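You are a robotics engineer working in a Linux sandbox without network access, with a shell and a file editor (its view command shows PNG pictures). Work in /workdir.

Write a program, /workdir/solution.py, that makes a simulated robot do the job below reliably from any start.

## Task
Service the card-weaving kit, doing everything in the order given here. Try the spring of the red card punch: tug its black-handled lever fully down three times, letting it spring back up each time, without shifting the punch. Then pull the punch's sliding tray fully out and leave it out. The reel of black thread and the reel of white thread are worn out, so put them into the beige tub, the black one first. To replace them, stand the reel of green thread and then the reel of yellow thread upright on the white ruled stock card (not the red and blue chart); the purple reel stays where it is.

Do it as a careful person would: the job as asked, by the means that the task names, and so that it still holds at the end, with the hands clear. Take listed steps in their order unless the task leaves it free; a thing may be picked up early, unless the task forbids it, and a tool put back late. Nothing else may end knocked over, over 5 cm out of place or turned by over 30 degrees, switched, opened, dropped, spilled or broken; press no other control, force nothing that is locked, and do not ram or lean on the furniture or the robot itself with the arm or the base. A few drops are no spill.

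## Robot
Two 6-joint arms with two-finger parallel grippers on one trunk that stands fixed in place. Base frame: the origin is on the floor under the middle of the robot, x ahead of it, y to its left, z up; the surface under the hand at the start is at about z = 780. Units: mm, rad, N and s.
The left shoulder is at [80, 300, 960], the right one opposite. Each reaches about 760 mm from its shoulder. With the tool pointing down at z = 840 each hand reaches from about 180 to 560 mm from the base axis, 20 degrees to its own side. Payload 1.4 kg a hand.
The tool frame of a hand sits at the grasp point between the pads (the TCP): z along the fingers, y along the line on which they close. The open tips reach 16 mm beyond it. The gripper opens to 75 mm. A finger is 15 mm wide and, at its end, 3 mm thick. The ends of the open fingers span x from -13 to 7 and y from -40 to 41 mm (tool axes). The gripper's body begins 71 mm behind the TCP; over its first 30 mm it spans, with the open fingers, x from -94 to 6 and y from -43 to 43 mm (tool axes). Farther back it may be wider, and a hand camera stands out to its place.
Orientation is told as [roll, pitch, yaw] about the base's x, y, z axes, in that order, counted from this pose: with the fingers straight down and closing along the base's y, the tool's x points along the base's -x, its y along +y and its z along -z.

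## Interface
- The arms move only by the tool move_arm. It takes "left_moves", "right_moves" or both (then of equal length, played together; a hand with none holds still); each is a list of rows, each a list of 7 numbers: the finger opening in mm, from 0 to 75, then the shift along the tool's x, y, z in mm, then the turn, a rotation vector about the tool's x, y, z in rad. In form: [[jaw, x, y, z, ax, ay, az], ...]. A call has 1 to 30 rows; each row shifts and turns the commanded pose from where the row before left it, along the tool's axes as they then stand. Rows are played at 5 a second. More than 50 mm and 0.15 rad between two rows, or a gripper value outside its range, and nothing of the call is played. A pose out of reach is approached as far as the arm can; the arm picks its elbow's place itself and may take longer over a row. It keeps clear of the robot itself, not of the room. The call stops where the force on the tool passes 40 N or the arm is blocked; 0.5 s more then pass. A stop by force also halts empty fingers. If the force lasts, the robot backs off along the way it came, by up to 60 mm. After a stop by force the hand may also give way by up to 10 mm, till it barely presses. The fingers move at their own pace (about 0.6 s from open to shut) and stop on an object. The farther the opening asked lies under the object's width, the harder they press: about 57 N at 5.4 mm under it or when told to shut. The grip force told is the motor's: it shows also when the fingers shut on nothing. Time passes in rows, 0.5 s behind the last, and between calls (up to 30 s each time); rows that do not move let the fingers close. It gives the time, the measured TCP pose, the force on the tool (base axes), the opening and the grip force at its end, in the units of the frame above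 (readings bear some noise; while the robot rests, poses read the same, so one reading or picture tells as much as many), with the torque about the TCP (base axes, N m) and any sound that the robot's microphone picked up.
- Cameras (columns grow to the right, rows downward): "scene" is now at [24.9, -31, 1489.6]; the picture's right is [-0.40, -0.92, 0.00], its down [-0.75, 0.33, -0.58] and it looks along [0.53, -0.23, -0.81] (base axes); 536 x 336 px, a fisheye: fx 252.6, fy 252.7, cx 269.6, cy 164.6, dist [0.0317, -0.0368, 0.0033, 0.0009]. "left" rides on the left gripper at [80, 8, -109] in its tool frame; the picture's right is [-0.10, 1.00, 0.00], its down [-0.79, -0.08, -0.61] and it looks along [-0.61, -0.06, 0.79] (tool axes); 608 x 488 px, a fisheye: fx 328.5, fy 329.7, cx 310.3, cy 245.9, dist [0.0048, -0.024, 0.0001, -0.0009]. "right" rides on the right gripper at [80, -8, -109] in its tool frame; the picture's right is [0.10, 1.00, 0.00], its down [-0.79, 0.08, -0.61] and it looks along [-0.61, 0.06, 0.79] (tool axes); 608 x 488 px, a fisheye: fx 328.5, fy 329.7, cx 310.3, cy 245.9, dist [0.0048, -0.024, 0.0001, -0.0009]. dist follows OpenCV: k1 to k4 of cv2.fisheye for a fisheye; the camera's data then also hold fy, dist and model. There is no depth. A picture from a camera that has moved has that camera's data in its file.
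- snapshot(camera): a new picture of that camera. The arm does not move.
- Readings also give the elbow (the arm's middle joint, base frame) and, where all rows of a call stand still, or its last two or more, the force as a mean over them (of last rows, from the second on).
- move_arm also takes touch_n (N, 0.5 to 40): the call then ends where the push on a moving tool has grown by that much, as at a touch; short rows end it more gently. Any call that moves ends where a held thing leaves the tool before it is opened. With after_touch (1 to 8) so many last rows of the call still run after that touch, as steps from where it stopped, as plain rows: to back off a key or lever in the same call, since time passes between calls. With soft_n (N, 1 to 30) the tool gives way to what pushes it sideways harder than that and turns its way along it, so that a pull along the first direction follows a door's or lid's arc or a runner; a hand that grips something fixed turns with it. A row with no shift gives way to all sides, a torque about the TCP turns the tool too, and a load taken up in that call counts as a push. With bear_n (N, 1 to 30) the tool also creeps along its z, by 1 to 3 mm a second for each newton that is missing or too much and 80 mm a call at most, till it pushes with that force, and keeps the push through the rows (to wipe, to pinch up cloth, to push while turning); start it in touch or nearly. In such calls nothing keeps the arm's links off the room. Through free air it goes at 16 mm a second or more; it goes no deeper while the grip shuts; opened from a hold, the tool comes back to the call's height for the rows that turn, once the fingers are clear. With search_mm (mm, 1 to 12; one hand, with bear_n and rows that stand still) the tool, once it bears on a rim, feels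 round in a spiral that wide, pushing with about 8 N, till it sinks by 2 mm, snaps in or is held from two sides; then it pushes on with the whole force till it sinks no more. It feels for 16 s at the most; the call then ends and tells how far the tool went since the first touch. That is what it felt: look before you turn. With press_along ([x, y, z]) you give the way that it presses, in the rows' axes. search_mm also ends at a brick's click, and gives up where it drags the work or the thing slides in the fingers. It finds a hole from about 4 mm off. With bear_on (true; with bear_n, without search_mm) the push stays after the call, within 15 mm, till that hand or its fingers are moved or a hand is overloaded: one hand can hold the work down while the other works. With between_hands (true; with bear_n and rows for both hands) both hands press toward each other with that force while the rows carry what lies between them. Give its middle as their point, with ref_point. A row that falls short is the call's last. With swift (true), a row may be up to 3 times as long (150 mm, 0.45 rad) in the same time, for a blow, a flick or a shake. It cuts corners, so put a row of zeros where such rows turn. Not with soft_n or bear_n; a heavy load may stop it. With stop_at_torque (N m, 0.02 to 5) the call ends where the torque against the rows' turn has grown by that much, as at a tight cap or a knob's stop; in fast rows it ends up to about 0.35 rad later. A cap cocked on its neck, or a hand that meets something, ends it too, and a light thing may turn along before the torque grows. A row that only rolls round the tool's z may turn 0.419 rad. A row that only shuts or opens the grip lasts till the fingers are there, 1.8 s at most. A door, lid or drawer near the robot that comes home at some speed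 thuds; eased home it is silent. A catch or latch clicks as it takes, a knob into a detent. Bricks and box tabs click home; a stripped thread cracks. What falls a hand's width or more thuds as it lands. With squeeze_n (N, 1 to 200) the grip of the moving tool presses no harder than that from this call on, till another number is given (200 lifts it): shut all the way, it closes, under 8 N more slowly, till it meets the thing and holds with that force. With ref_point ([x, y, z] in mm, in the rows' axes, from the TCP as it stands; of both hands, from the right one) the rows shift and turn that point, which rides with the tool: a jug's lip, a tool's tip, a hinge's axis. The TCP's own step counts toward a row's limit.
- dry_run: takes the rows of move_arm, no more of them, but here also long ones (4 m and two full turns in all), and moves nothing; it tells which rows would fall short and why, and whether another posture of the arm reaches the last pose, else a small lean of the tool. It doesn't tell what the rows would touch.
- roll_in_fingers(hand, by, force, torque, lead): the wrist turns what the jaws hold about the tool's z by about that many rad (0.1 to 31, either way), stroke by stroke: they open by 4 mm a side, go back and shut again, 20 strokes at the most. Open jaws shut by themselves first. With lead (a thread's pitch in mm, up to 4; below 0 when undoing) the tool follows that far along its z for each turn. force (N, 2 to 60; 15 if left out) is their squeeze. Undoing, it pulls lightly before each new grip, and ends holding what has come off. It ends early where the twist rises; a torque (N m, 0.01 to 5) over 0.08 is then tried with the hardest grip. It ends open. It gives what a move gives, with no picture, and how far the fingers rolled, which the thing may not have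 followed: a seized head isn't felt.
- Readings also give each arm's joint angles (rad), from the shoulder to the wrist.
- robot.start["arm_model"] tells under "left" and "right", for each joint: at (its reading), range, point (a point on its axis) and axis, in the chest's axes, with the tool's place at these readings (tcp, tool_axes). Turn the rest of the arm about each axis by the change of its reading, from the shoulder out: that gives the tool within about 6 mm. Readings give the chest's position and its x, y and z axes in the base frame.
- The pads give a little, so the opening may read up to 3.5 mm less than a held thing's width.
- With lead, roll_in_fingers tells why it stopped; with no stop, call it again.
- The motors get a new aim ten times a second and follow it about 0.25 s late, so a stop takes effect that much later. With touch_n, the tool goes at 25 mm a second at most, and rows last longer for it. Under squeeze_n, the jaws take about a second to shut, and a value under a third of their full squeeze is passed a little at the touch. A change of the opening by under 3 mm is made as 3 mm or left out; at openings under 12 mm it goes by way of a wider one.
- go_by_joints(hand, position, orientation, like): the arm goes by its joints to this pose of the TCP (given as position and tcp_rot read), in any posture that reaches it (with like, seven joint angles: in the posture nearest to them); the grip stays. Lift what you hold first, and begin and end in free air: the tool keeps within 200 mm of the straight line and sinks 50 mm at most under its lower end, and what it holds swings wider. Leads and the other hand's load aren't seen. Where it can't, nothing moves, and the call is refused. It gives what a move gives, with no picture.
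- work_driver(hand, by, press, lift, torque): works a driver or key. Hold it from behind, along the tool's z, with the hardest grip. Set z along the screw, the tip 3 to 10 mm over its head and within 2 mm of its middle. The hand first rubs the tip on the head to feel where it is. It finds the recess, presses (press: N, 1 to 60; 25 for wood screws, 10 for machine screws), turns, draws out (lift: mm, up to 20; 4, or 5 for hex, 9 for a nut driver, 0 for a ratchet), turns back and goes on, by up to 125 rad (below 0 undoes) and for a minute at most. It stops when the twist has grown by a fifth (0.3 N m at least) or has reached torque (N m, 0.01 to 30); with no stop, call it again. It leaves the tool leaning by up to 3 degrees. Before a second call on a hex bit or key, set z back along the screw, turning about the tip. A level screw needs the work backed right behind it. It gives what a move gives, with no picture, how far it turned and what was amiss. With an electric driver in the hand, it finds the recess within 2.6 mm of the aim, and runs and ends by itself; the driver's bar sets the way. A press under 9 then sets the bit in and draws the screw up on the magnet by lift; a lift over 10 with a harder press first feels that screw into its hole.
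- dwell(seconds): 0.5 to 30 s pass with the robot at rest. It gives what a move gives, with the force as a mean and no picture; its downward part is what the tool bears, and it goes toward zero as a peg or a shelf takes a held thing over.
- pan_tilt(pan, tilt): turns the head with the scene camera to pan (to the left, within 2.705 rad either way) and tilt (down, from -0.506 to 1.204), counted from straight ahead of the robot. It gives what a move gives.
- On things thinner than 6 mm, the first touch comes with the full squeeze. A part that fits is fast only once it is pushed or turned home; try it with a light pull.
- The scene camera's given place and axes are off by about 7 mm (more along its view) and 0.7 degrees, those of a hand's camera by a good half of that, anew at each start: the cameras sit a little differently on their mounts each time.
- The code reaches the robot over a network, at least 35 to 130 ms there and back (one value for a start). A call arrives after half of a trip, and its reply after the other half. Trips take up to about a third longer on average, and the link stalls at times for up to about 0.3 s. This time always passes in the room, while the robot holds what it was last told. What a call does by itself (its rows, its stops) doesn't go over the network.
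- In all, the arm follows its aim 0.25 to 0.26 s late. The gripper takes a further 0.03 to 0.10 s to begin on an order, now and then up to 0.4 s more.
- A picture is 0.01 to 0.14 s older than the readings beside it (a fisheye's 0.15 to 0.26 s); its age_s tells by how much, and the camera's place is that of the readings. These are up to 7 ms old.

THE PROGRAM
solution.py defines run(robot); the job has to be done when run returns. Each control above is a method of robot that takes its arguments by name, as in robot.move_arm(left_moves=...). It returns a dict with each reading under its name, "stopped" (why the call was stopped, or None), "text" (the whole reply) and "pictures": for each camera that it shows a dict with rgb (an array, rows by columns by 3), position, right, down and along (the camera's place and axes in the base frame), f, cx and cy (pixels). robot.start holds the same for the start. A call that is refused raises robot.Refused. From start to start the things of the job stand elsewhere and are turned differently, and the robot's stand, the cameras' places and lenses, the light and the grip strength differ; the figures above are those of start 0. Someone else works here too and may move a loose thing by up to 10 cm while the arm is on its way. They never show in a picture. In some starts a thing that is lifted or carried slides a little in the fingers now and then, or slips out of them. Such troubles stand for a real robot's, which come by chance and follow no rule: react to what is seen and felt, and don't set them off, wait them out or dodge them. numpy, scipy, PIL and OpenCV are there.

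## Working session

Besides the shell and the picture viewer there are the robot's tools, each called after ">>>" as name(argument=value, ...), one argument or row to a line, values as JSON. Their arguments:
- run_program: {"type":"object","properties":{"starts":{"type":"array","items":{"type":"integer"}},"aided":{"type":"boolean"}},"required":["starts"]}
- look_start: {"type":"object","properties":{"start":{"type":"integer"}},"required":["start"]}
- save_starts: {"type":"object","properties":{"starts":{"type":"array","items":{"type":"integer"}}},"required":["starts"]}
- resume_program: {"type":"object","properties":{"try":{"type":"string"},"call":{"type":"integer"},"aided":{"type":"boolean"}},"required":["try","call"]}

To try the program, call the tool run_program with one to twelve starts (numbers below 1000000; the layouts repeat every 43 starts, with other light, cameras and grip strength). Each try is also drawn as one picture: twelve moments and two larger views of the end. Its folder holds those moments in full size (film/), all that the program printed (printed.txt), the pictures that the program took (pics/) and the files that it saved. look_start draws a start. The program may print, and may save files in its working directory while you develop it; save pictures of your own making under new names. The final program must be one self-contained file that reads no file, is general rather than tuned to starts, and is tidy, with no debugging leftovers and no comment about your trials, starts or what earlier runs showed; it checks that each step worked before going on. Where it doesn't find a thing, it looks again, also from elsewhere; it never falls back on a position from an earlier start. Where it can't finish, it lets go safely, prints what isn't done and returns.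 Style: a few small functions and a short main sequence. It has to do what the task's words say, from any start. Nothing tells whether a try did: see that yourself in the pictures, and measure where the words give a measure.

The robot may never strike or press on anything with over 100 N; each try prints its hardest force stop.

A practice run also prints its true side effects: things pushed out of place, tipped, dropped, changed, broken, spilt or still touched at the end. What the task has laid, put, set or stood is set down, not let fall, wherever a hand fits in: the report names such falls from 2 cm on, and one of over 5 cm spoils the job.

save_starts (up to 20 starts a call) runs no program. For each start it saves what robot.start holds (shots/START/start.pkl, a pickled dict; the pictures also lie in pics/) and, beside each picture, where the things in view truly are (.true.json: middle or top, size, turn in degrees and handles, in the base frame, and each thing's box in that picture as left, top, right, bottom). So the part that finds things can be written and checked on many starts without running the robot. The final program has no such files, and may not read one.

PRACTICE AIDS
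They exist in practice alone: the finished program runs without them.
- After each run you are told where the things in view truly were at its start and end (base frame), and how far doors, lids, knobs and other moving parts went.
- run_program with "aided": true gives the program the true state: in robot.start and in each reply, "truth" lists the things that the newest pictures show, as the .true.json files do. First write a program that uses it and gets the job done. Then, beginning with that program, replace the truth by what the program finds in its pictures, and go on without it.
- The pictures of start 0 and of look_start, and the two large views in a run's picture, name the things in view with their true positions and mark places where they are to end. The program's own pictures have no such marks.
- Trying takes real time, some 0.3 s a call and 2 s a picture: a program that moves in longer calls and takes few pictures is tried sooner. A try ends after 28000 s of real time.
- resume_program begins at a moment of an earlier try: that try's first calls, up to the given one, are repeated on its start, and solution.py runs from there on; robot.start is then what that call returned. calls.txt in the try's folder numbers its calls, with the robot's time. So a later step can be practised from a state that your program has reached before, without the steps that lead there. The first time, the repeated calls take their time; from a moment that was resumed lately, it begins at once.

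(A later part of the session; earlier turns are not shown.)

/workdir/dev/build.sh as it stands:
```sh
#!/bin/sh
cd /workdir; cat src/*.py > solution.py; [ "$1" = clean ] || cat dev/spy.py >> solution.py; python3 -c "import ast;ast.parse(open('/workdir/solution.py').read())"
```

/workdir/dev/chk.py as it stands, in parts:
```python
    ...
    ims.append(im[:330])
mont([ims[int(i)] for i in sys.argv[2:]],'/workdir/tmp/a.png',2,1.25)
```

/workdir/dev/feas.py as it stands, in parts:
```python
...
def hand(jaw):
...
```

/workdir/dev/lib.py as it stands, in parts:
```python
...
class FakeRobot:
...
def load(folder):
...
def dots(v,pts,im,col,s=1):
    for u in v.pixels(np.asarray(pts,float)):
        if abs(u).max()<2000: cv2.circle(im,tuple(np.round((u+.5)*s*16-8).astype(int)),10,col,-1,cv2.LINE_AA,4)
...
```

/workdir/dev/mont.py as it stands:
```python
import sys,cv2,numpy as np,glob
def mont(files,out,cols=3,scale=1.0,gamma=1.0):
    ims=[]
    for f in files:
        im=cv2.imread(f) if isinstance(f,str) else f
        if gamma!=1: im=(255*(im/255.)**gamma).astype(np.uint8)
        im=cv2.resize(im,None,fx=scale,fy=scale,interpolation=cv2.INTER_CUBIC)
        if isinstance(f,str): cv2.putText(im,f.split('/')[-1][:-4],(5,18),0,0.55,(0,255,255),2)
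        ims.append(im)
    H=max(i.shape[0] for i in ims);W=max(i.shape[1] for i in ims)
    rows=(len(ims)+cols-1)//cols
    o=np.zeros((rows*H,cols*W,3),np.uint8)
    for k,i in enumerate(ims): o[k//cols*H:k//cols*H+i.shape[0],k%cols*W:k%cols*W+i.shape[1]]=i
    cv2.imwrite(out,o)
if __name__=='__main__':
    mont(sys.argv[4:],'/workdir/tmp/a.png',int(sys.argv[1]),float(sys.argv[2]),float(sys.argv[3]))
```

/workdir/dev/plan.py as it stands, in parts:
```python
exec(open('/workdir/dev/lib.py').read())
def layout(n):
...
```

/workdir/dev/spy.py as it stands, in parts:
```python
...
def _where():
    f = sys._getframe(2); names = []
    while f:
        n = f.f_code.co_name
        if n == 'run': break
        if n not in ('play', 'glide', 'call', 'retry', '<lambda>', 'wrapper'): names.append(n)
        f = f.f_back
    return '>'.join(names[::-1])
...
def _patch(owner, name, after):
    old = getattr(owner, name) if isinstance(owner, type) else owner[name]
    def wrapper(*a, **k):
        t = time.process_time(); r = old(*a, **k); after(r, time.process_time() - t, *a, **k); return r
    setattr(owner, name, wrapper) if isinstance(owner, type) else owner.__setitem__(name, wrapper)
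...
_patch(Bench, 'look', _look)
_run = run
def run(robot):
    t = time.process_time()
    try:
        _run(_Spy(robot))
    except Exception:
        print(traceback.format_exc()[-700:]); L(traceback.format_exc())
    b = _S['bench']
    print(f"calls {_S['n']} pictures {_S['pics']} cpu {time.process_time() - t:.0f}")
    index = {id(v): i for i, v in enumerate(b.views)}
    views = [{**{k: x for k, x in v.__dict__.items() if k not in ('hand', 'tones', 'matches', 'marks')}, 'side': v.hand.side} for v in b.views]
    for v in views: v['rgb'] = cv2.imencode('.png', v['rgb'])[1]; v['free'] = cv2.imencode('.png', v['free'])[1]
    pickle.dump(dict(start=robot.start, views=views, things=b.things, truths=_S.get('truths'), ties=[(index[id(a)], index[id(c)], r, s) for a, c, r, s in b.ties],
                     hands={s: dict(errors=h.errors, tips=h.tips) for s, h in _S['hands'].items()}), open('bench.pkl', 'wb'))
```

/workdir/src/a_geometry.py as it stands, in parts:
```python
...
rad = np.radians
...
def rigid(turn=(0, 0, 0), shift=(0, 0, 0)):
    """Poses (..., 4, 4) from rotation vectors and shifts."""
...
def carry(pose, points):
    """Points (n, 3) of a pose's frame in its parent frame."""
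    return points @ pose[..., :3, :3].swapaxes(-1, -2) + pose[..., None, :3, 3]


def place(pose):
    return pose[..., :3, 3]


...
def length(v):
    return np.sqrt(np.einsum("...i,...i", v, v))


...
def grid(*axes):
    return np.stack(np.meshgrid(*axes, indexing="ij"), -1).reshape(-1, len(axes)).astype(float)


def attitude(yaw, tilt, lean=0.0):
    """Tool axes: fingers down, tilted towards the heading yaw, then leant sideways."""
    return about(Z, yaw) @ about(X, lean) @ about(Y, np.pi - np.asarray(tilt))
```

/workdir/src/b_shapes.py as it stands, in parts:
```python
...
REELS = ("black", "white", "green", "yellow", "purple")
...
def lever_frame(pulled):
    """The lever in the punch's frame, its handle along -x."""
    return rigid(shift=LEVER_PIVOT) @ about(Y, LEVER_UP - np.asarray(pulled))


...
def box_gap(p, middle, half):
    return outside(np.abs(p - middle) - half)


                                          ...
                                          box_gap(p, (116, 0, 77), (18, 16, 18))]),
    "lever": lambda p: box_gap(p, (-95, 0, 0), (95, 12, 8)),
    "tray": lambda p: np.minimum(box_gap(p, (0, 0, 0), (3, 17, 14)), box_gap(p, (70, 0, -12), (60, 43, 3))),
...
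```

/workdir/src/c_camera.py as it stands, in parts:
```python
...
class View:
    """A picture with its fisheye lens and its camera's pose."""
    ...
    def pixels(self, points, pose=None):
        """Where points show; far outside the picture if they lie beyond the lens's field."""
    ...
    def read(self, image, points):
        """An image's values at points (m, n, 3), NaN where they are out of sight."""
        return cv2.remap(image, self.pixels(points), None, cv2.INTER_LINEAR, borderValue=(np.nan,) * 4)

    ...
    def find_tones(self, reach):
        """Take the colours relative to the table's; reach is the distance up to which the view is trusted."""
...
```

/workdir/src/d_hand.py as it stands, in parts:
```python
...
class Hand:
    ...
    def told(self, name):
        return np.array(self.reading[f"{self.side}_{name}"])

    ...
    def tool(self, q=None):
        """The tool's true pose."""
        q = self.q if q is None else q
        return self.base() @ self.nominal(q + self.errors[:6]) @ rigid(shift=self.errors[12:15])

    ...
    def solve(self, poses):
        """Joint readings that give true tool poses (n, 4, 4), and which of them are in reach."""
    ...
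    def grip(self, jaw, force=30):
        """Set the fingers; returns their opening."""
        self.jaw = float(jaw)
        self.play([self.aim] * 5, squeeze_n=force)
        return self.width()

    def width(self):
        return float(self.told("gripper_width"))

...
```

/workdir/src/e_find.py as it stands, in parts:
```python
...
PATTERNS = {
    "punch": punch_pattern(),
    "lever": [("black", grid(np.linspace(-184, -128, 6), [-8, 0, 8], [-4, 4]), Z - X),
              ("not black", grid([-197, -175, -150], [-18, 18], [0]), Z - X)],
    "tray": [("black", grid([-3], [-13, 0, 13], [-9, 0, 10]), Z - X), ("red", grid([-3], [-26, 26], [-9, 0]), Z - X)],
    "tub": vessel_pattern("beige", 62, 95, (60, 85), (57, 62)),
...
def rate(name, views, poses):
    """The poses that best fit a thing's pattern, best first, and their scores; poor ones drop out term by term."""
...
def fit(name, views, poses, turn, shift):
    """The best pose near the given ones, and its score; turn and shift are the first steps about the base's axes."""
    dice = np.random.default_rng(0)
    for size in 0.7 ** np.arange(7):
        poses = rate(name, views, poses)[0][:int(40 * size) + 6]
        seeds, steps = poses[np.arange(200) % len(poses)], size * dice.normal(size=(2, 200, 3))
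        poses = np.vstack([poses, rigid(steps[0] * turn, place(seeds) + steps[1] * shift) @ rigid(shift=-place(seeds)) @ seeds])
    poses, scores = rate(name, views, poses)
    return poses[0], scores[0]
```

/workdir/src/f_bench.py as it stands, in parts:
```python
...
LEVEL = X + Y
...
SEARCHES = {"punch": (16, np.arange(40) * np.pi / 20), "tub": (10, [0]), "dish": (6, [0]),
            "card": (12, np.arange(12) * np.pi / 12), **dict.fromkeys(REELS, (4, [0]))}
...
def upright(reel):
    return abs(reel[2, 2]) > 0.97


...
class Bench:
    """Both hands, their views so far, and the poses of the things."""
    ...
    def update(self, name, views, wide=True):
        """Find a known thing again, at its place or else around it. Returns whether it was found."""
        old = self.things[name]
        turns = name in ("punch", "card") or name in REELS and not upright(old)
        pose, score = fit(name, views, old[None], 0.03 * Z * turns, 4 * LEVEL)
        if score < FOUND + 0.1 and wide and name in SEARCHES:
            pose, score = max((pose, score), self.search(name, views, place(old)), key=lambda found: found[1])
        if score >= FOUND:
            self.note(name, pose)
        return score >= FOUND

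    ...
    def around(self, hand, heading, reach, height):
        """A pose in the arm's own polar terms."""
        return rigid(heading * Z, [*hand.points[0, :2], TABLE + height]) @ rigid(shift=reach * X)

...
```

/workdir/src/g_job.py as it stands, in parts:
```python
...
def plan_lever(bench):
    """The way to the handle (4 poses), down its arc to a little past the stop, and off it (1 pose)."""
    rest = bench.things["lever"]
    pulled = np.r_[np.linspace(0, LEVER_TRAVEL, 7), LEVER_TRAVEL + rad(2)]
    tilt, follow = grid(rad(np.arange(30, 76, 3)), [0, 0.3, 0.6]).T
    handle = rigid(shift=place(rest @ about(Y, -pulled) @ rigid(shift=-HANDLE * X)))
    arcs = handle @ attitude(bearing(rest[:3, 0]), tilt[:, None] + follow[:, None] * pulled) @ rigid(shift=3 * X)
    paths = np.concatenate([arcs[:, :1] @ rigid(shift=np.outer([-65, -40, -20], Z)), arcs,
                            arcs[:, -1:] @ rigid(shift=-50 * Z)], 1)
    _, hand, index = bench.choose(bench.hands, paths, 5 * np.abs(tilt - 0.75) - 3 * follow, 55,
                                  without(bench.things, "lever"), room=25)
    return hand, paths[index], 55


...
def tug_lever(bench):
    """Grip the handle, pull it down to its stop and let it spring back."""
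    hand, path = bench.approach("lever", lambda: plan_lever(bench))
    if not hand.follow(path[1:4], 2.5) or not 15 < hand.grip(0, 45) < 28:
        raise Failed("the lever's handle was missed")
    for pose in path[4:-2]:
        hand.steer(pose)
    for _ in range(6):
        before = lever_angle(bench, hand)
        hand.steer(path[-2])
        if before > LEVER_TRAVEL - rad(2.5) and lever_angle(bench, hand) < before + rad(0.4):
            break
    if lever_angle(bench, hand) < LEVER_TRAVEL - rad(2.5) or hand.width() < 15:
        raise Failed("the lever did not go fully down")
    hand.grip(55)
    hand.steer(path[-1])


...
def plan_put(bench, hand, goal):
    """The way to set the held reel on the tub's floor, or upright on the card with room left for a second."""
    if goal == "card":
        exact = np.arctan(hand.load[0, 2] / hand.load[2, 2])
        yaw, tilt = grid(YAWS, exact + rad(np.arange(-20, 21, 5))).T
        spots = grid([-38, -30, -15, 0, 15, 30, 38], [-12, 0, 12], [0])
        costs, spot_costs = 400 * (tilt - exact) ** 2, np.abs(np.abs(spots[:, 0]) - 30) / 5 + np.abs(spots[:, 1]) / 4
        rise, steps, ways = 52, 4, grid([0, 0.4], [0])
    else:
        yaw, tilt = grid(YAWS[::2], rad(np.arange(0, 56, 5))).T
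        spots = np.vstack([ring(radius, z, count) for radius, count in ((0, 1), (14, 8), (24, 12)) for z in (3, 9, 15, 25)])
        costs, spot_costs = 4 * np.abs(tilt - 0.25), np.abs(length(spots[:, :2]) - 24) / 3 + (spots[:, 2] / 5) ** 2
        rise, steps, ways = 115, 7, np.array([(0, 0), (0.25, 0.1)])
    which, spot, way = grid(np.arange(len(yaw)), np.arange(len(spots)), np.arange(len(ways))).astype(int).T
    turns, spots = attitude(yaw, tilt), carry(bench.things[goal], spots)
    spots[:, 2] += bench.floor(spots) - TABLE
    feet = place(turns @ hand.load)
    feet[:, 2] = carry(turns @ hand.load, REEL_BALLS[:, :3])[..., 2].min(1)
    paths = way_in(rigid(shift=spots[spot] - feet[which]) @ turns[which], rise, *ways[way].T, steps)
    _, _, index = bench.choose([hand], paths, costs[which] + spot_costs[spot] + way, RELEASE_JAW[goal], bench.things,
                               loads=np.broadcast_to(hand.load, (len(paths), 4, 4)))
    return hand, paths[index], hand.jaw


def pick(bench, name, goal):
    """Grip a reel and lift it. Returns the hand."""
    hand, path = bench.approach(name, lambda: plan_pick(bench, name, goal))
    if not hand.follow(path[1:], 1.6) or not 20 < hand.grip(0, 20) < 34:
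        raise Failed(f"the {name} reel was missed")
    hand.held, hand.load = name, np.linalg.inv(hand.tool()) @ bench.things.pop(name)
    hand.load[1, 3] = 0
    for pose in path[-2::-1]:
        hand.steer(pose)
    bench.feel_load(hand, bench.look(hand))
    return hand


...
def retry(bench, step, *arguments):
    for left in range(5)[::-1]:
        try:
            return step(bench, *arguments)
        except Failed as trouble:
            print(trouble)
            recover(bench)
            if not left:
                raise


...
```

View /workdir/runs/011_start0/film.png

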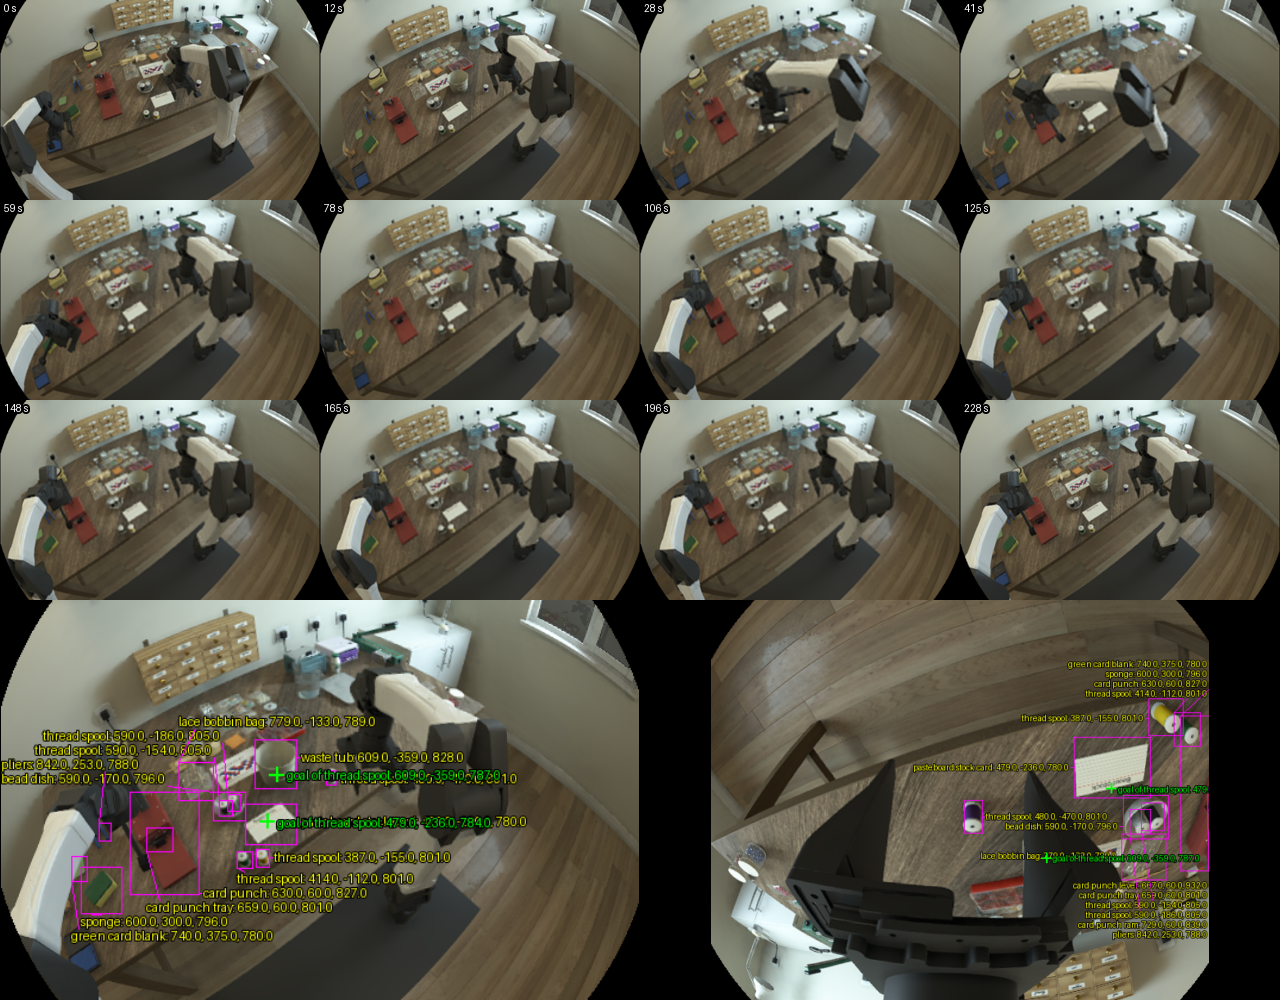

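```bash
cd /workdir; cat >> dev/lib.py <<'EOF'
def bench(folder):
    d=pickle.load(open(folder+'/bench.pkl','rb')); b=Bench(FakeRobot(d['start'])); b.raw=d
    H={h.side:h for h in b.hands}
    for s,h in H.items(): h.errors=d['hands'][s]['errors']; h.tips=d['hands'][s]['tips']
    for x in d['views']:
        v=View.__new__(View); v.__dict__.update(x); v.hand=H[x['side']]
        v.rgb=cv2.imdecode(x['rgb'],1); v.free=cv2.imdecode(x['free'],0); v.find_tones(300); b.views.append(v)
    b.ties=[(b.views[a],b.views[c],r,s) for a,c,r,s in d['ties']]; b.things=d['things']; b.H=H
    return b
COLS=[(0,255,0),(0,0,255),(255,255,0),(255,0,255),(0,255,255),(255,128,0)]
def draw(v,things,s=1.0,gamma=0.7,crop=None,terms=None):
    im=(255*(v.rgb[...,::-1]/255.)**gamma).astype(np.uint8); im=cv2.resize(im,None,fx=s,fy=s,interpolation=cv2.INTER_CUBIC)
    for n,p in things.items():
        for k,t in enumerate(PATTERNS.get(n,[])):
            if terms is None or k in terms: dots(v,carry(p,t[1]),im,COLS[k],s)
    if crop is not None:
        c,r=crop; u=(v.pixels(np.array([c],float))[0]*s).astype(int); r=int(r*s)
        im=cv2.copyMakeBorder(im,2*r,2*r,2*r,2*r,cv2.BORDER_CONSTANT); u=np.clip(u,-r,np.array(im.shape[1::-1])-3*r)
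        im=im[u[1]+r:u[1]+3*r,u[0]+r:u[0]+3*r]
    return np.ascontiguousarray(im[::-1,::-1])
EOF
cat > tmp/t.py <<'EOF'
exec(open('/workdir/dev/lib.py').read())
b=bench('/workdir/runs/011_start0')
L=b.things['punch']@lever_frame(0); c=carry(L,np.array([[-150.,0,0]]))[0]
vs=[v for v in b.views[:19] if np.isfinite(v.read(v.tones,c[None,None])).all()]
print([b.views.index(v) for v in vs])
mont([draw(v,{'lever':L},2,0.55,(c,100)) for v in vs],'/workdir/tmp/a.png',4)
EOF
python3 tmp/t.py
```

```text
[1, 4, 6, 11, 12, 13, 15, 16, 17, 18]
```

View /workdir/tmp/a.png

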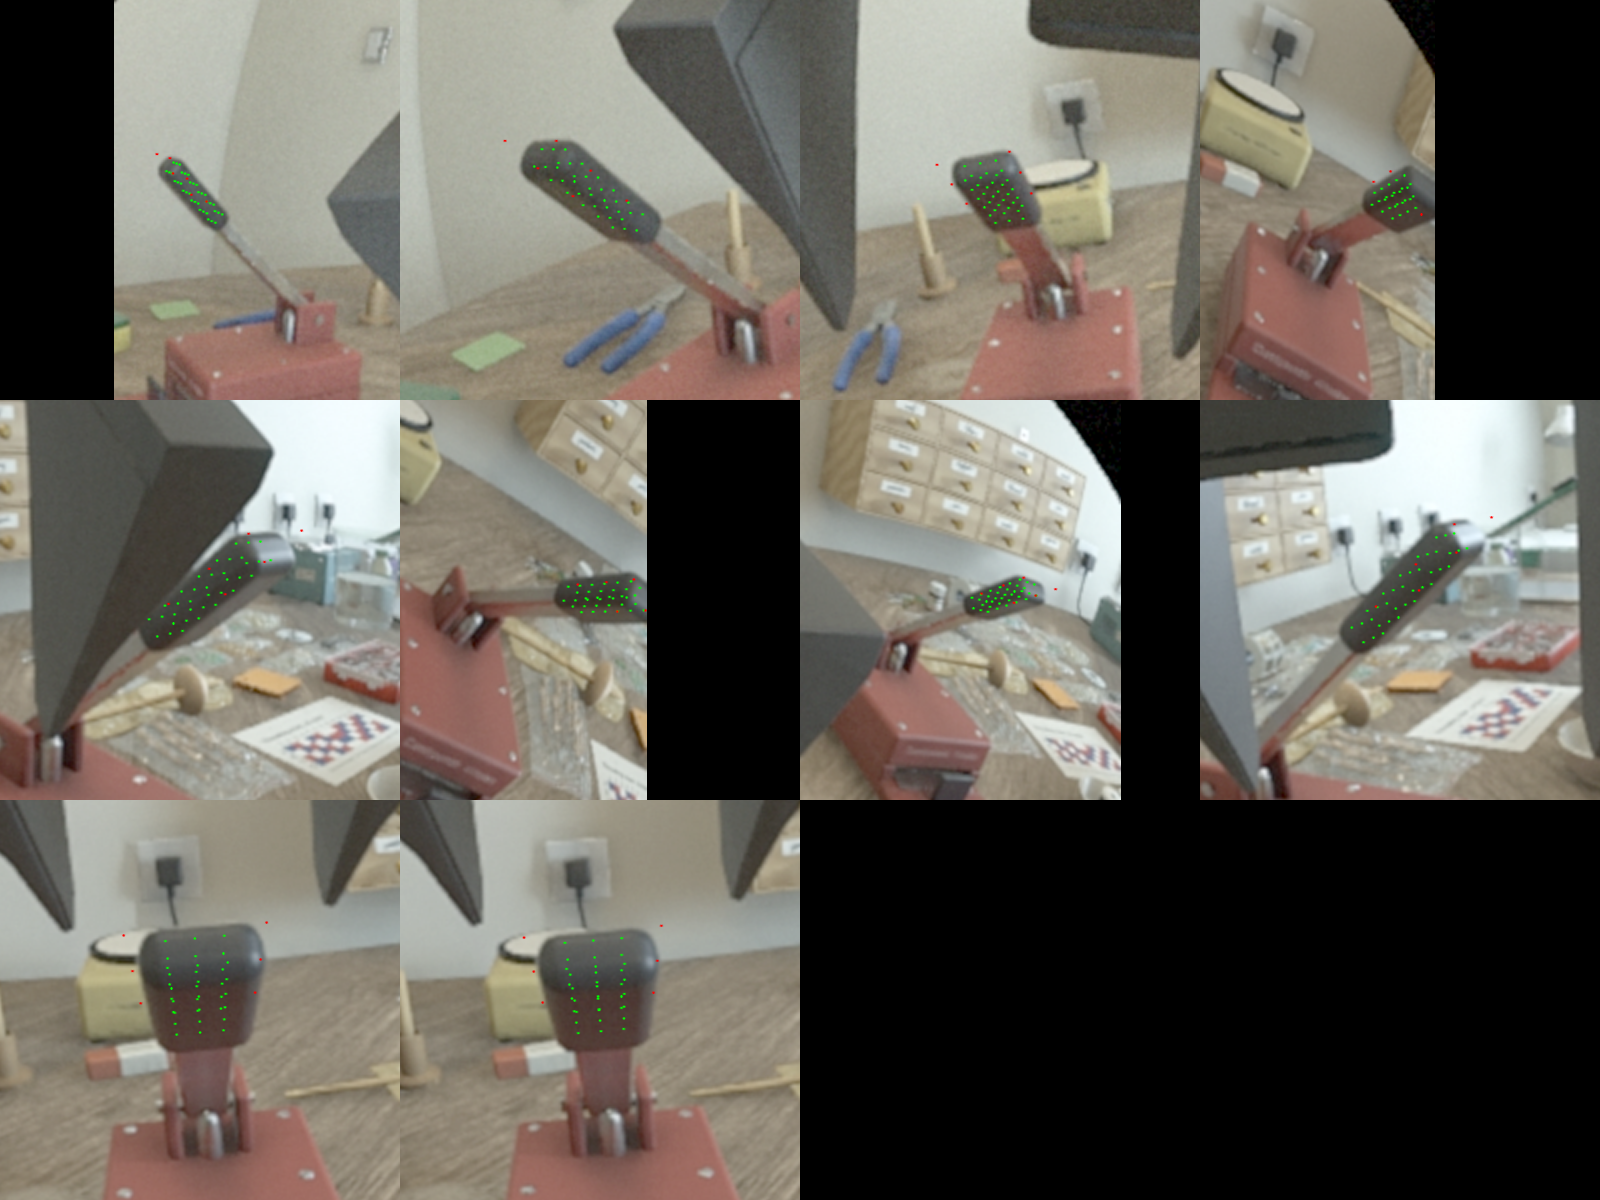

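```bash
cd /workdir; cat > tmp/t.py <<'EOF'
exec(open('/workdir/dev/plan.py').read().split("if __name__")[0])
b=layout(0); h=b.hands[0]; print(np.array(b.robot.start['arm_model']['right']['range']), h.points, h.axes)
for lim in (0.45,0.3,0.15):
    h.limits[2,0]=lim; out=[]
    for t in range(0,60,10):
        r=np.arange(400,800,2.); P=np.array([b.around(h,0,x,55) for x in r])@attitude(0,rad(t)); ok=h.solve(P)[1]; out.append(r[ok].max())
    print(lim,out)
rs=[]
for n in range(33):
    b=layout(n); h=b.hands[0]
    f=lambda k:int(length((place(b.things[k])-h.points[0])[:2])) if k in b.things else None
    print(n,f('tub'),f('black'),f('white'),f('card'),f('green'),f('yellow'),end=' | ')
EOF
python3 tmp/t.py
```

```text
[[-2.58  3.02]
 [-1.54  2.06]
 [ 0.    0.  ]
 [ 0.03  3.05]
 [-1.54  1.54]
 [ 0.03  3.11]
 [-2.06  2.06]] [[  59.9 -300.   919.2]
 [  79.9 -299.9  960.1]
 [ 199.3 -299.4 1195.6]
 [ 441.2 -298.4 1124.2]
 [ 479.6 -298.3 1049.6]
 [ 439.5 -298.6 1014.9]] [[ 0.    0.    1.  ]
 [-0.    1.    0.  ]
 [-0.    1.    0.  ]
 [-0.    1.    0.  ]
 [-1.   -0.    0.02]
 [-0.02 -0.01 -1.  ]]
0.45 [np.float64(476.0), np.float64(516.0), np.float64(560.0), np.float64(604.0), np.float64(646.0), np.float64(684.0)]
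0.3 [np.float64(476.0), np.float64(520.0), np.float64(562.0), np.float64(606.0), np.float64(648.0), np.float64(688.0)]
0.15 [np.float64(476.0), np.float64(520.0), np.float64(564.0), np.float64(608.0), np.float64(650.0), np.float64(688.0)]
0 552 549 542 423 400 357 | 1 491 563 547 446 404 354 | 2 587 612 602 446 621 458 | 3 529 518 507 371 379 431 | 4 532 435 435 318 310 345 | 5 611 598 591 421 531 515 | 6 471 629 618 503 567 464 | 7 559 564 554 421 598 330 | 8 471 565 554 433 531 398 | 9 550 549 542 397 544 332 | 10 586 598 591 440 546 385 | 11 599 612 602 474 525 442 | 12 633 598 591 485 510 407 | 13 617 598 591 472 590 442 | 14 557 549 542 454 493 328 | 15 550 518 507 404 483 364 | 16 526 612 602 473 600 410 | 17 550 632 615 521 655 452 | 18 618 612 602 442 489 486 | 19 458 551 532 457 502 379 | 20 657 659 650 522 539 429 | 21 533 612 602 495 610 404 | 22 627 629 618 506 626 422 | 23 596 612 602 480 494 432 | 24 650 646 640 509 583 459 | 25 611 612 602 415 517 387 | 26 549 612 602 515 625 399 | 27 543 584 571 485 633 364 | 28 546 632 615 505 679 486 | 29 542 564 554 400 462 344 | 30 569 612 602 490 526 450 | 31 525 565 554 406 532 342 | 32 460 565 554 425 462 361 | 
```

```bash
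cd /workdir; python3 - <<'EOF'
import re
def sub(f,a,b):
    s=open(f).read(); assert s.count(a)==1,(f,a,s.count(a)); open(f,'w').write(s.replace(a,b))
sub('src/b_shapes.py','box_gap(p, (-95, 0, 0), (95, 12, 8))','box_gap(p, (-96, 0, 0), (96, 18, 9))')
sub('src/e_find.py','''[("black", grid(np.linspace(-184, -128, 6), [-8, 0, 8], [-4, 4]), Z - X),
              ("not black", grid([-197, -175, -150], [-18, 18], [0]), Z - X)]''','''[("black", grid(np.linspace(-184, -128, 6), [-14, -7, 0, 7, 14], [0]), Z - X),
              ("not black", grid([-184, -172, -160], [-24, -21, 21, 24], [0]), Z - X)]''')
sub('src/f_bench.py','''        turns = name in ("punch", "card") or name in REELS and not upright(old)
        pose, score = fit(name, views, old[None], 0.03 * Z * turns, 4 * LEVEL)
''','''        turns = name in ("punch", "card") or name in REELS and not upright(old)
        if name in SEARCHES:
            pose, score = fit(name, views, old[None], 0.03 * Z * turns, 4 * LEVEL)
        else:
            poses, scores = rate(name, views, old @ rigid(shift=np.outer(np.arange(-10, 10, 0.5), Y)))
            pose, score = poses[0], scores[0]
''')
sub('src/e_find.py','''    poses, scores = rate(name, views, poses)
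    return poses[0], scores[0]''','''    poses, scores = rate(name, views, poses)
    if name in REELS and any(rate(other, views, poses[:1])[1][0] > scores[0] for other in REELS if other != name):
        return poses[0], 0.0
    return poses[0], scores[0]''')
sub('src/g_job.py','''- 3 * follow, 55,''','''- 3 * follow, 64,''')
sub('src/g_job.py','''return hand, paths[index], 55''','''return hand, paths[index], 64''')
sub('src/g_job.py','''not 15 < hand.grip(0, 45) < 28''','''not 28 < hand.grip(0, 45) < 40''')
sub('src/g_job.py','''hand.width() < 15:''','''hand.width() < 28:''')
sub('src/g_job.py','''hand.grip(55)''','''hand.grip(64)''')
sub('src/g_job.py','''for radius, count in ((0, 1), (14, 8), (24, 12)) for z in (3, 9, 15, 25)])''','''for radius, count in ((0, 1), (12, 8), (26, 12)) for z in (3, 9, 15, 22, 29)])''')
sub('src/g_job.py','''    hand.held, hand.load = name, np.linalg.inv(hand.tool()) @ bench.things.pop(name)
    hand.load[1, 3] = 0
''','''    load = np.linalg.inv(hand.tool()) @ bench.things.pop(name)
    hand.held, hand.load = name, rigid(np.arctan2(load[0, 2], load[2, 2]) * Y, place(load) * (X + Z))
''')
EOF
dev/build.sh
```

```text
(no output)
```

>>> run_program(
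  starts=[0],
  aided=true,
)

```text
start 0: the program ran to its end; ended at 292 s after 191 calls; force stops 0; side effects: none; picture: runs/012_start0/film.png
truly, at the start (base frame, mm): card punch lever middle [667.0, 60.0, 932.0], turned to -0.0 degrees (shut 0.0, open 36.0); card punch tray middle [659.0, 60.0, 801.0], slid to 0.0 (shut 0.0, open 120.0); thread spool middle [590.0, -154.0, 805.0], turned -90.0 degrees; waste tub middle [609.0, -359.0, 828.0], turned -3.0 degrees; thread spool middle [590.0, -186.0, 805.0], turned -90.0 degrees; thread spool middle [414.0, -112.0, 801.0], turned -168.0 degrees; pasteboard stock card middle [479.0, -236.0, 780.0], turned -92.0 degrees; thread spool middle [387.0, -155.0, 801.0], turned -90.0 degrees; ink pad middle [470.0, 450.0, 788.0], turned -90.0 degrees; thread spool middle [480.0, -470.0, 801.0], turned -90.0 degrees; sponge middle [600.0, 300.0, 796.0]; bead dish middle [590.0, -170.0, 796.0], turned -90.0 degrees; rubber stamp middle [630.0, 470.0, 819.0], turned -90.0 degrees; threading chart middle [733.0, -280.0, 780.0], its own corners [[677.0, -190.0, 780.0], [671.0, -365.0, 780.0], [789.0, -370.0, 780.0], [795.0, -194.0, 780.0]], 100% lying open; green card blank middle [740.0, 375.0, 780.0], turned -95.0 degrees; card punch middle [630.0, 60.0, 827.0], turned -90.0 degrees
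truly, at the end (base frame, mm): card punch lever middle [662.0, 60.0, 932.0], turned to -0.0 degrees (shut 0.0, open 36.0); card punch tray middle [653.0, 60.0, 801.0], slid to 0.1 (shut 0.0, open 120.0); thread spool middle [590.0, -154.0, 805.0], turned -90.0 degrees; waste tub middle [609.0, -359.0, 828.0], turned -3.0 degrees; thread spool middle [590.0, -186.0, 805.0], turned -90.0 degrees; thread spool middle [414.0, -112.0, 801.0], turned -168.0 degrees; pasteboard stock card middle [479.0, -236.0, 780.0], turned -92.0 degrees; thread spool middle [387.0, -155.0, 801.0], turned -90.0 degrees; card punch middle [625.0, 61.0, 827.0], turned -92.0 degrees; card punch ram middle [723.0, 58.0, 839.0], slid to -0.0 (shut 0.0, open 10.0); thread spool middle [480.0, -470.0, 801.0], turned -90.0 degrees; bead dish middle [590.0, -170.0, 796.0], turned -90.0 degrees; sponge middle [600.0, 300.0, 796.0]; lace bobbin bag middle [779.0, -133.0, 789.0], turned -90.0 degrees; pliers middle [842.0, 253.0, 788.0], turned 10.0 degrees; green card blank middle [740.0, 375.0, 780.0], turned -95.0 degrees
truly, parts that move: card punch lever turns from 0 (shut) to 36 (open) degrees: -0 at the start, -0 to 23.3 on the way, -0 at the end; card punch tray slides from 0 (shut) to 120 (open) mm: 0 at the start, 0 to 0.1 on the way, 0.1 at the end; card punch ram slides from 0 (shut) to 10 (open) mm: -0 at the start, -0 to 6.3 on the way, -0 at the end; bead box lid turns from 0 (shut) to 170 (open) degrees: -0 at the start, -0 to -0 on the way, -0 at the end
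the left arm stopped: stopped in row 6 (left hand): the arm was blocked; the commanded pose is now the measured one
the left arm stopped: stopped in row 6 (left hand): the arm was blocked; the commanded pose is now the measured one
the left arm stopped: stopped in row 6 (left hand): the arm was blocked; the commanded pose is now the measured one
the left arm stopped: stopped in row 5 (left hand): the arm was blocked; the commanded pose is now the measured one
the left arm stopped: stopped in row 5 (left hand): the arm was blocked; the commanded pose is now the measured one
y", line 874, in tug_lever
    hand.steer(path[-2])
    ~~~~~~~~~~^^^^^^^^^^
  File "solution.py", line 394, in steer
    self.glide([self.aim + q - self.q], pace=12)
    ~~~~~~~~~~^^^^^^^^^^^^^^^^^^^^^^^^^^^^^^^^^^
  File "solution.py", line 388, in glide
    self.play(np.transpose([np.interp(stops / stops[-1] * done[-1], done, j) for j in fine.T]))
    ~~~~~~~~~^^^^^^^^^^^^^^^^^^^^^^^^^^^^^^^^^^^^^^^^^^^^^^^^^^^^^^^^^^^^^^^^^^^^^^^^^^^^^^^^^^
  File "solution.py", line 376, in play
    raise Failed(f"the {self.side} arm stopped: {self.reading['stopped']}")
<run_path>.Failed: the left arm stopped: stopped in row 5 (left hand): the arm was blocked; the commanded pose is now the measured one

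calls 191 pictures 24 cpu 20
```

```bash
cd /workdir/runs/012_start0; grep -v "survey" log.txt | cut -c1-170 | sed -n '36,90p' | sed 's/try_spring>//'
```

```text
   fit punch v1 n1 [646.1  69.5 780. ] yaw-0 up1.00 s0.77 moved [-0.8  1.   0. ] 0.1s
   plan_lever [] left [ 587.9   69.8 1013.1] y23 t48 l0 .. [636.2  69.5 969.7] y21 t48 l0 .. [550.1  70.  883.6] y25 t71 l0 0.2s
#63 97s tug_lever>approach>travel l n11 [ 589.2   72.7 1019.7] y23 t48 l-0 F[-5.8  4.  -0.9] w74.9 g0.0
#64 99s tug_lever>approach>grip l n5 [ 590.4   72.1 1018.9] y23 t48 l-0 F[-4.4  2.3 -1.8] w65.2 g0.1
#65 100s tug_lever>approach>steer l n3 [ 588.1   69.3 1012.2] y23 t48 l0 F[ 1.7 -1.6  1.3] w65.2 g0.0
#67 picture 20 left tug_lever>approach>refresh>look>view
   view 17 ties 5 0.5s
#68 103s tug_lever>follow>steer l n4 [601.8  70.  993.5] y23 t47 l0 F[-8.2  4.9 -2.6] w65.2 g0.0
#69 105s tug_lever>follow>steer l n4 [623.6  68.8 986.1] y22 t48 l-0 F[-8.2  3.9 -2.8] w65.2 g0.0
#70 106s tug_lever>follow>steer l n4 [634.3  71.6 968.3] y22 t48 l0 F[-8.3  4.4 -1.7] w65.2 g0.0
#71 107s tug_lever>follow>steer l n3 [637.7  69.  969.5] y21 t48 l0 F[-7.4  3.4 -2.1] w65.2 g0.1
#72 110s tug_lever>grip l n5 [639.2  71.4 970.3] y21 t48 l0 F[-7.9  4.1 -0.6] w33.8 g44.2
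#73 111s tug_lever>steer l n4 [631.6  68.7 963.3] y22 t54 l-0 F[11.  -6.8  5.5] w33.8 g44.3
#74 113s tug_lever>steer l n5 [625.7  69.6 952.5] y22 t58 l-1 F[ 7.8 -4.9  5.8] w33.8 g44.4
#75 114s tug_lever>steer l n5 [619.1  68.6 941.1] y22 t62 l-1 F[ 8.9 -4.6  4.8] w33.8 g43.9
#76 116s tug_lever>steer l n6 [613.9  68.4 930.4] y22 t66 l-1 F[ 9.  -3.8  6.1] w33.8 g44.2
#77 118s tug_lever>steer l n6 [607.7  68.9 916.2] y22 t70 l-1 F[ 9.9 -3.5  6.8] w33.8 g44.8
#78 120s tug_lever>steer l n6 [615.7  69.5 931.8] y23 t79 l-1 F[ 2.9 -1.3  2.6] w33.8 g45.3 STOP stopped in row 6 (left hand): the arm was blocked; the command
#80 124s recover>grip l n5 [610.1  68.  918.6] y23 t75 l-2 F[ 1.7 -0.7  0.7] w49.7 g0.0
#81 125s recover>withdraw>steer l n3 [601.8  71.5 909.5] y23 t73 l-1 F[ 2.9 -1.9 -3.5] w49.7 g0.0
#82 127s recover>withdraw>steer l n5 [598.4  67.5 936.7] y23 t75 l-2 F[ 3.  -0.7 -1.8] w49.7 g0.1
#83 128s recover>withdraw>steer l n4 [593.5  65.  952.9] y24 t76 l-2 F[ 4.2 -2.6 -0.7] w49.7 g0.1
#84 129s recover>withdraw>steer l n3 [588.8  67.8 961. ] y24 t76 l-2 F[ 3.5 -1.4 -1.2] w49.7 g0.0
#85 131s recover>withdraw>steer l n3 [578.4  70.4 967.3] y24 t75 l-2 F[ 7.9 -4.4 -0.7] w49.7 g0.1
   plan_lever [] left [ 587.9   70.3 1013.1] y23 t48 l0 .. [636.2  70.  969.7] y21 t48 l0 .. [550.1  70.5 883.6] y25 t71 l0 0.2s
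#86 133s tug_lever>approach>travel l n7 [583.9  70.7 992.2] y22 t43 l0 F[-1.7  0.4 -0.8] w49.7 g0.0
#87 135s tug_lever>approach>grip l n5 [583.5  67.5 993.3] y22 t43 l-0 F[-3.3  1.6 -0.1] w63.7 g0.2
#88 136s tug_lever>approach>steer l n5 [588.7  70.2 999.7] y23 t46 l0 F[-1.5  1.4 -1.5] w63.7 g0.1
#89 138s tug_lever>approach>steer l n4 [ 589.2   71.9 1010.4] y23 t48 l0 F[ 0.8 -1.5 -1. ] w63.7 g0.0
#91 picture 21 left tug_lever>approach>refresh>look>view
   view 18 ties 5 0.5s
#92 141s tug_lever>follow>steer l n4 [ 602.    69.7 1007.4] y23 t49 l-0 F[-7.   3.  -3.2] w63.7 g0.1
#93 142s tug_lever>follow>steer l n4 [ 607.    69.6 1003.6] y22 t49 l-0 F[-2.5  0.9 -0.2] w63.7 g0.0
#94 144s tug_lever>follow>steer l n5 [621.   68.9 981.5] y22 t48 l0 F[ 1.1 -1.3  1.4] w63.7 g0.1
#95 145s tug_lever>follow>steer l n4 [636.6  68.  967.6] y22 t48 l-0 F[-10.8   5.4  -3.2] w63.7 g0.1
#96 146s tug_lever>follow>steer l n3 [636.2  68.8 969.3] y22 t48 l-0 F[-6.4  5.1 -2.6] w63.7 g0.0
#97 149s tug_lever>grip l n5 [636.3  70.6 967.9] y21 t48 l0 F[-1.3 -0.2  0.4] w33.8 g46.2
#98 150s tug_lever>steer l n4 [628.8  70.  958. ] y22 t53 l-0 F[ 9.5 -6.4  3.6] w33.8 g46.4
#99 151s tug_lever>steer l n4 [623.1  70.5 948.4] y22 t57 l-1 F[ 8.2 -3.9  2. ] w33.8 g47.0
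#100 153s tug_lever>steer l n5 [617.   69.4 938.6] y22 t62 l-1 F[13.5 -6.3  1.8] w33.8 g46.6
#101 154s tug_lever>steer l n5 [611.   69.  928.1] y22 t66 l-1 F[16.2 -5.7  1.6] w33.8 g46.1
#102 156s tug_lever>steer l n6 [606.2  68.9 918.2] y22 t69 l-1 F[12.6 -2.1  5.6] w33.8 g46.6
#103 158s tug_lever>steer l n6 [615.8  69.4 935.6] y22 t80 l-1 F[ 4.8 -1.1  2. ] w33.8 g46.6 STOP stopped in row 6 (left hand): the arm was blocked; the comman
#105 162s recover>grip l n5 [607.4  70.5 917.4] y23 t75 l-2 F[ 1.1 -0.8  2. ] w49.7 g0.0
#106 164s recover>withdraw>steer l n3 [598.8  71.5 906.2] y23 t73 l-0 F[ 5.7 -3.6 -3.8] w49.7 g0.1
#107 165s recover>withdraw>steer l n5 [596.8  69.5 940.4] y23 t75 l-2 F[ 3.4 -1.2 -1.1] w49.7 g0.1
#108 166s recover>withdraw>steer l n3 [589.7  70.  949.1] y23 t76 l-2 F[ 1.  -0.3 -1.2] w49.7 g0.2
#109 168s recover>withdraw>steer l n3 [584.4  70.  958.4] y23 t76 l-2 F[ 3.6 -2.1 -1.2] w49.7 g0.1
#110 169s recover>withdraw>steer l n3 [576.9  71.5 965.2] y24 t75 l-1 F[-0.2  2.6 -2.9] w49.7 g0.0
   plan_lever [] left [ 587.9   70.3 1013.1] y23 t48 l0 .. [636.2  70.  969.7] y21 t48 l0 .. [550.1  70.5 883.6] y25 t71 l0 0.2s
#111 171s tug_lever>approach>travel l n7 [582.3  69.7 988. ] y23 t43 l-0 F[-1.   1.3 -1.2] w49.7 g0.1
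#112 173s tug_lever>approach>grip l n5 [581.2  67.1 987.4] y24 t43 l-0 F[ 1.2 -0.2  0.6] w63.7 g0.0
#113 175s tug_lever>approach>steer l n5 [ 587.4   71.2 1001.8] y23 t46 l-0 F[ 1.4 -1.1 -1.5] w63.7 g0.0
#114 176s tug_lever>approach>steer l n3 [ 588.7   71.8 1008.6] y23 t47 l0 F[ 4.9 -2.2 -0.5] w63.7 g0.0
#115 177s tug_lever>approach>steer l n3 [ 589.8   71.8 1015.8] y23 t48 l-0 F[ 4.9 -2.1 -0.4] w63.7 g0.1
```

```bash
cd /workdir; sed -n '76,80p' runs/012_start0/calls.txt | cut -c1-600; ls runs/012_start0 runs/010_start0; python3 - <<'EOF'
s=open('dev/spy.py').read()
s=s.replace("_run = run\n","""def _play(r, t, h, path, **k):
    _S.setdefault('plays', []).append(dict(n=_S['n'], side=h.side, aim=h.aim.copy(), q=h.q - h.slack, F=h.told('wrist_force'), T=h.told('torque'), where=_where()))
    L(f"      lag {1000 * (h.aim - h.q + h.slack)} T{h.told('torque') * 10}") if _S.get('verbose') and 'survey' not in _where() else 0
_patch(Hand, 'play', _play); _S['verbose'] = 1
_run = run
""").replace("things=b.things, truths","things=b.things, plays=_S.get('plays'), truths")
open('dev/spy.py','w').write(s)
EOF
sed -i 's/for left in range(5)\[::-1\]/for left in range(1)[::-1]/' src/g_job.py; dev/build.sh;  sed -i 's/for left in range(1)\[::-1\]/for left in range(5)[::-1]/' src/g_job.py
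```

```text
76 116.0 s move_arm
77 117.8 s move_arm
78 120.0 s move_arm
79 122.1 s dwell
80 124.1 s move_arm
runs/010_start0:
calls.txt
data.pkl
film
film.png
pics
printed.txt
solution.py

runs/012_start0:
bench.pkl
calls.txt
film
film.png
log.txt
pics
printed.txt
solution.py
```

>>> run_program(
  starts=[0],
  aided=true,
)

```text
start 0: the program ran to its end; ended at 129 s after 85 calls; force stops 0; side effects: none; picture: runs/013_start0/film.png
truly, at the start (base frame, mm): card punch lever middle [667.0, 60.0, 932.0], turned to -0.0 degrees (shut 0.0, open 36.0); card punch tray middle [659.0, 60.0, 801.0], slid to 0.0 (shut 0.0, open 120.0); thread spool middle [590.0, -154.0, 805.0], turned -90.0 degrees; waste tub middle [609.0, -359.0, 828.0], turned -3.0 degrees; thread spool middle [590.0, -186.0, 805.0], turned -90.0 degrees; thread spool middle [414.0, -112.0, 801.0], turned -168.0 degrees; pasteboard stock card middle [479.0, -236.0, 780.0], turned -92.0 degrees; thread spool middle [387.0, -155.0, 801.0], turned -90.0 degrees; ink pad middle [470.0, 450.0, 788.0], turned -90.0 degrees; thread spool middle [480.0, -470.0, 801.0], turned -90.0 degrees; sponge middle [600.0, 300.0, 796.0]; bead dish middle [590.0, -170.0, 796.0], turned -90.0 degrees; rubber stamp middle [630.0, 470.0, 819.0], turned -90.0 degrees; threading chart middle [733.0, -280.0, 780.0], its own corners [[677.0, -190.0, 780.0], [671.0, -365.0, 780.0], [789.0, -370.0, 780.0], [795.0, -194.0, 780.0]], 100% lying open; green card blank middle [740.0, 375.0, 780.0], turned -95.0 degrees; card punch middle [630.0, 60.0, 827.0], turned -90.0 degrees
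truly, at the end (base frame, mm): card punch lever middle [667.0, 60.0, 932.0], turned to -0.0 degrees (shut 0.0, open 36.0); card punch tray middle [659.0, 60.0, 801.0], slid to 0.0 (shut 0.0, open 120.0); thread spool middle [590.0, -154.0, 805.0], turned -90.0 degrees; waste tub middle [609.0, -359.0, 828.0], turned -3.0 degrees; thread spool middle [590.0, -186.0, 805.0], turned -90.0 degrees; thread spool middle [414.0, -112.0, 801.0], turned -168.0 degrees; pasteboard stock card middle [479.0, -236.0, 780.0], turned -92.0 degrees; thread spool middle [387.0, -155.0, 801.0], turned -90.0 degrees; card punch middle [630.0, 60.0, 827.0], turned -90.0 degrees; card punch ram middle [729.0, 60.0, 839.0], slid to -0.0 (shut 0.0, open 10.0); thread spool middle [480.0, -470.0, 801.0], turned -90.0 degrees; bead dish middle [590.0, -170.0, 796.0], turned -90.0 degrees; sponge middle [600.0, 300.0, 796.0]; lace bobbin bag middle [779.0, -133.0, 789.0], turned -90.0 degrees; pliers middle [842.0, 253.0, 788.0], turned 10.0 degrees; green card blank middle [740.0, 375.0, 780.0], turned -95.0 degrees
truly, parts that move: card punch lever turns from 0 (shut) to 36 (open) degrees: -0 at the start, -0 to 19.7 on the way, -0 at the end; card punch tray slides from 0 (shut) to 120 (open) mm: 0 at the start, 0 to 0 on the way, 0 at the end; card punch ram slides from 0 (shut) to 10 (open) mm: -0 at the start, -0 to 5.4 on the way, -0 at the end; bead box lid turns from 0 (shut) to 170 (open) degrees: -0 at the start, -0 to -0 on the way, -0 at the end
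the left arm stopped: stopped in row 6 (left hand): the arm was blocked; the commanded pose is now the measured one
^^^^^^^^^^^^^^^^^^^^^^^^^
  File "solution.py", line 388, in glide
    self.play(np.transpose([np.interp(stops / stops[-1] * done[-1], done, j) for j in fine.T]))
    ~~~~~~~~~^^^^^^^^^^^^^^^^^^^^^^^^^^^^^^^^^^^^^^^^^^^^^^^^^^^^^^^^^^^^^^^^^^^^^^^^^^^^^^^^^^
  File "solution.py", line 1127, in wrapper
    t = time.process_time(); r = old(*a, **k); after(r, time.process_time() - t, *a, **k); return r
                                 ~~~^^^^^^^^^
  File "solution.py", line 376, in play
    raise Failed(f"the {self.side} arm stopped: {self.reading['stopped']}")
<run_path>.Failed: the left arm stopped: stopped in row 6 (left hand): the arm was blocked; the commanded pose is now the measured one

calls 85 pictures 20 cpu 14
```

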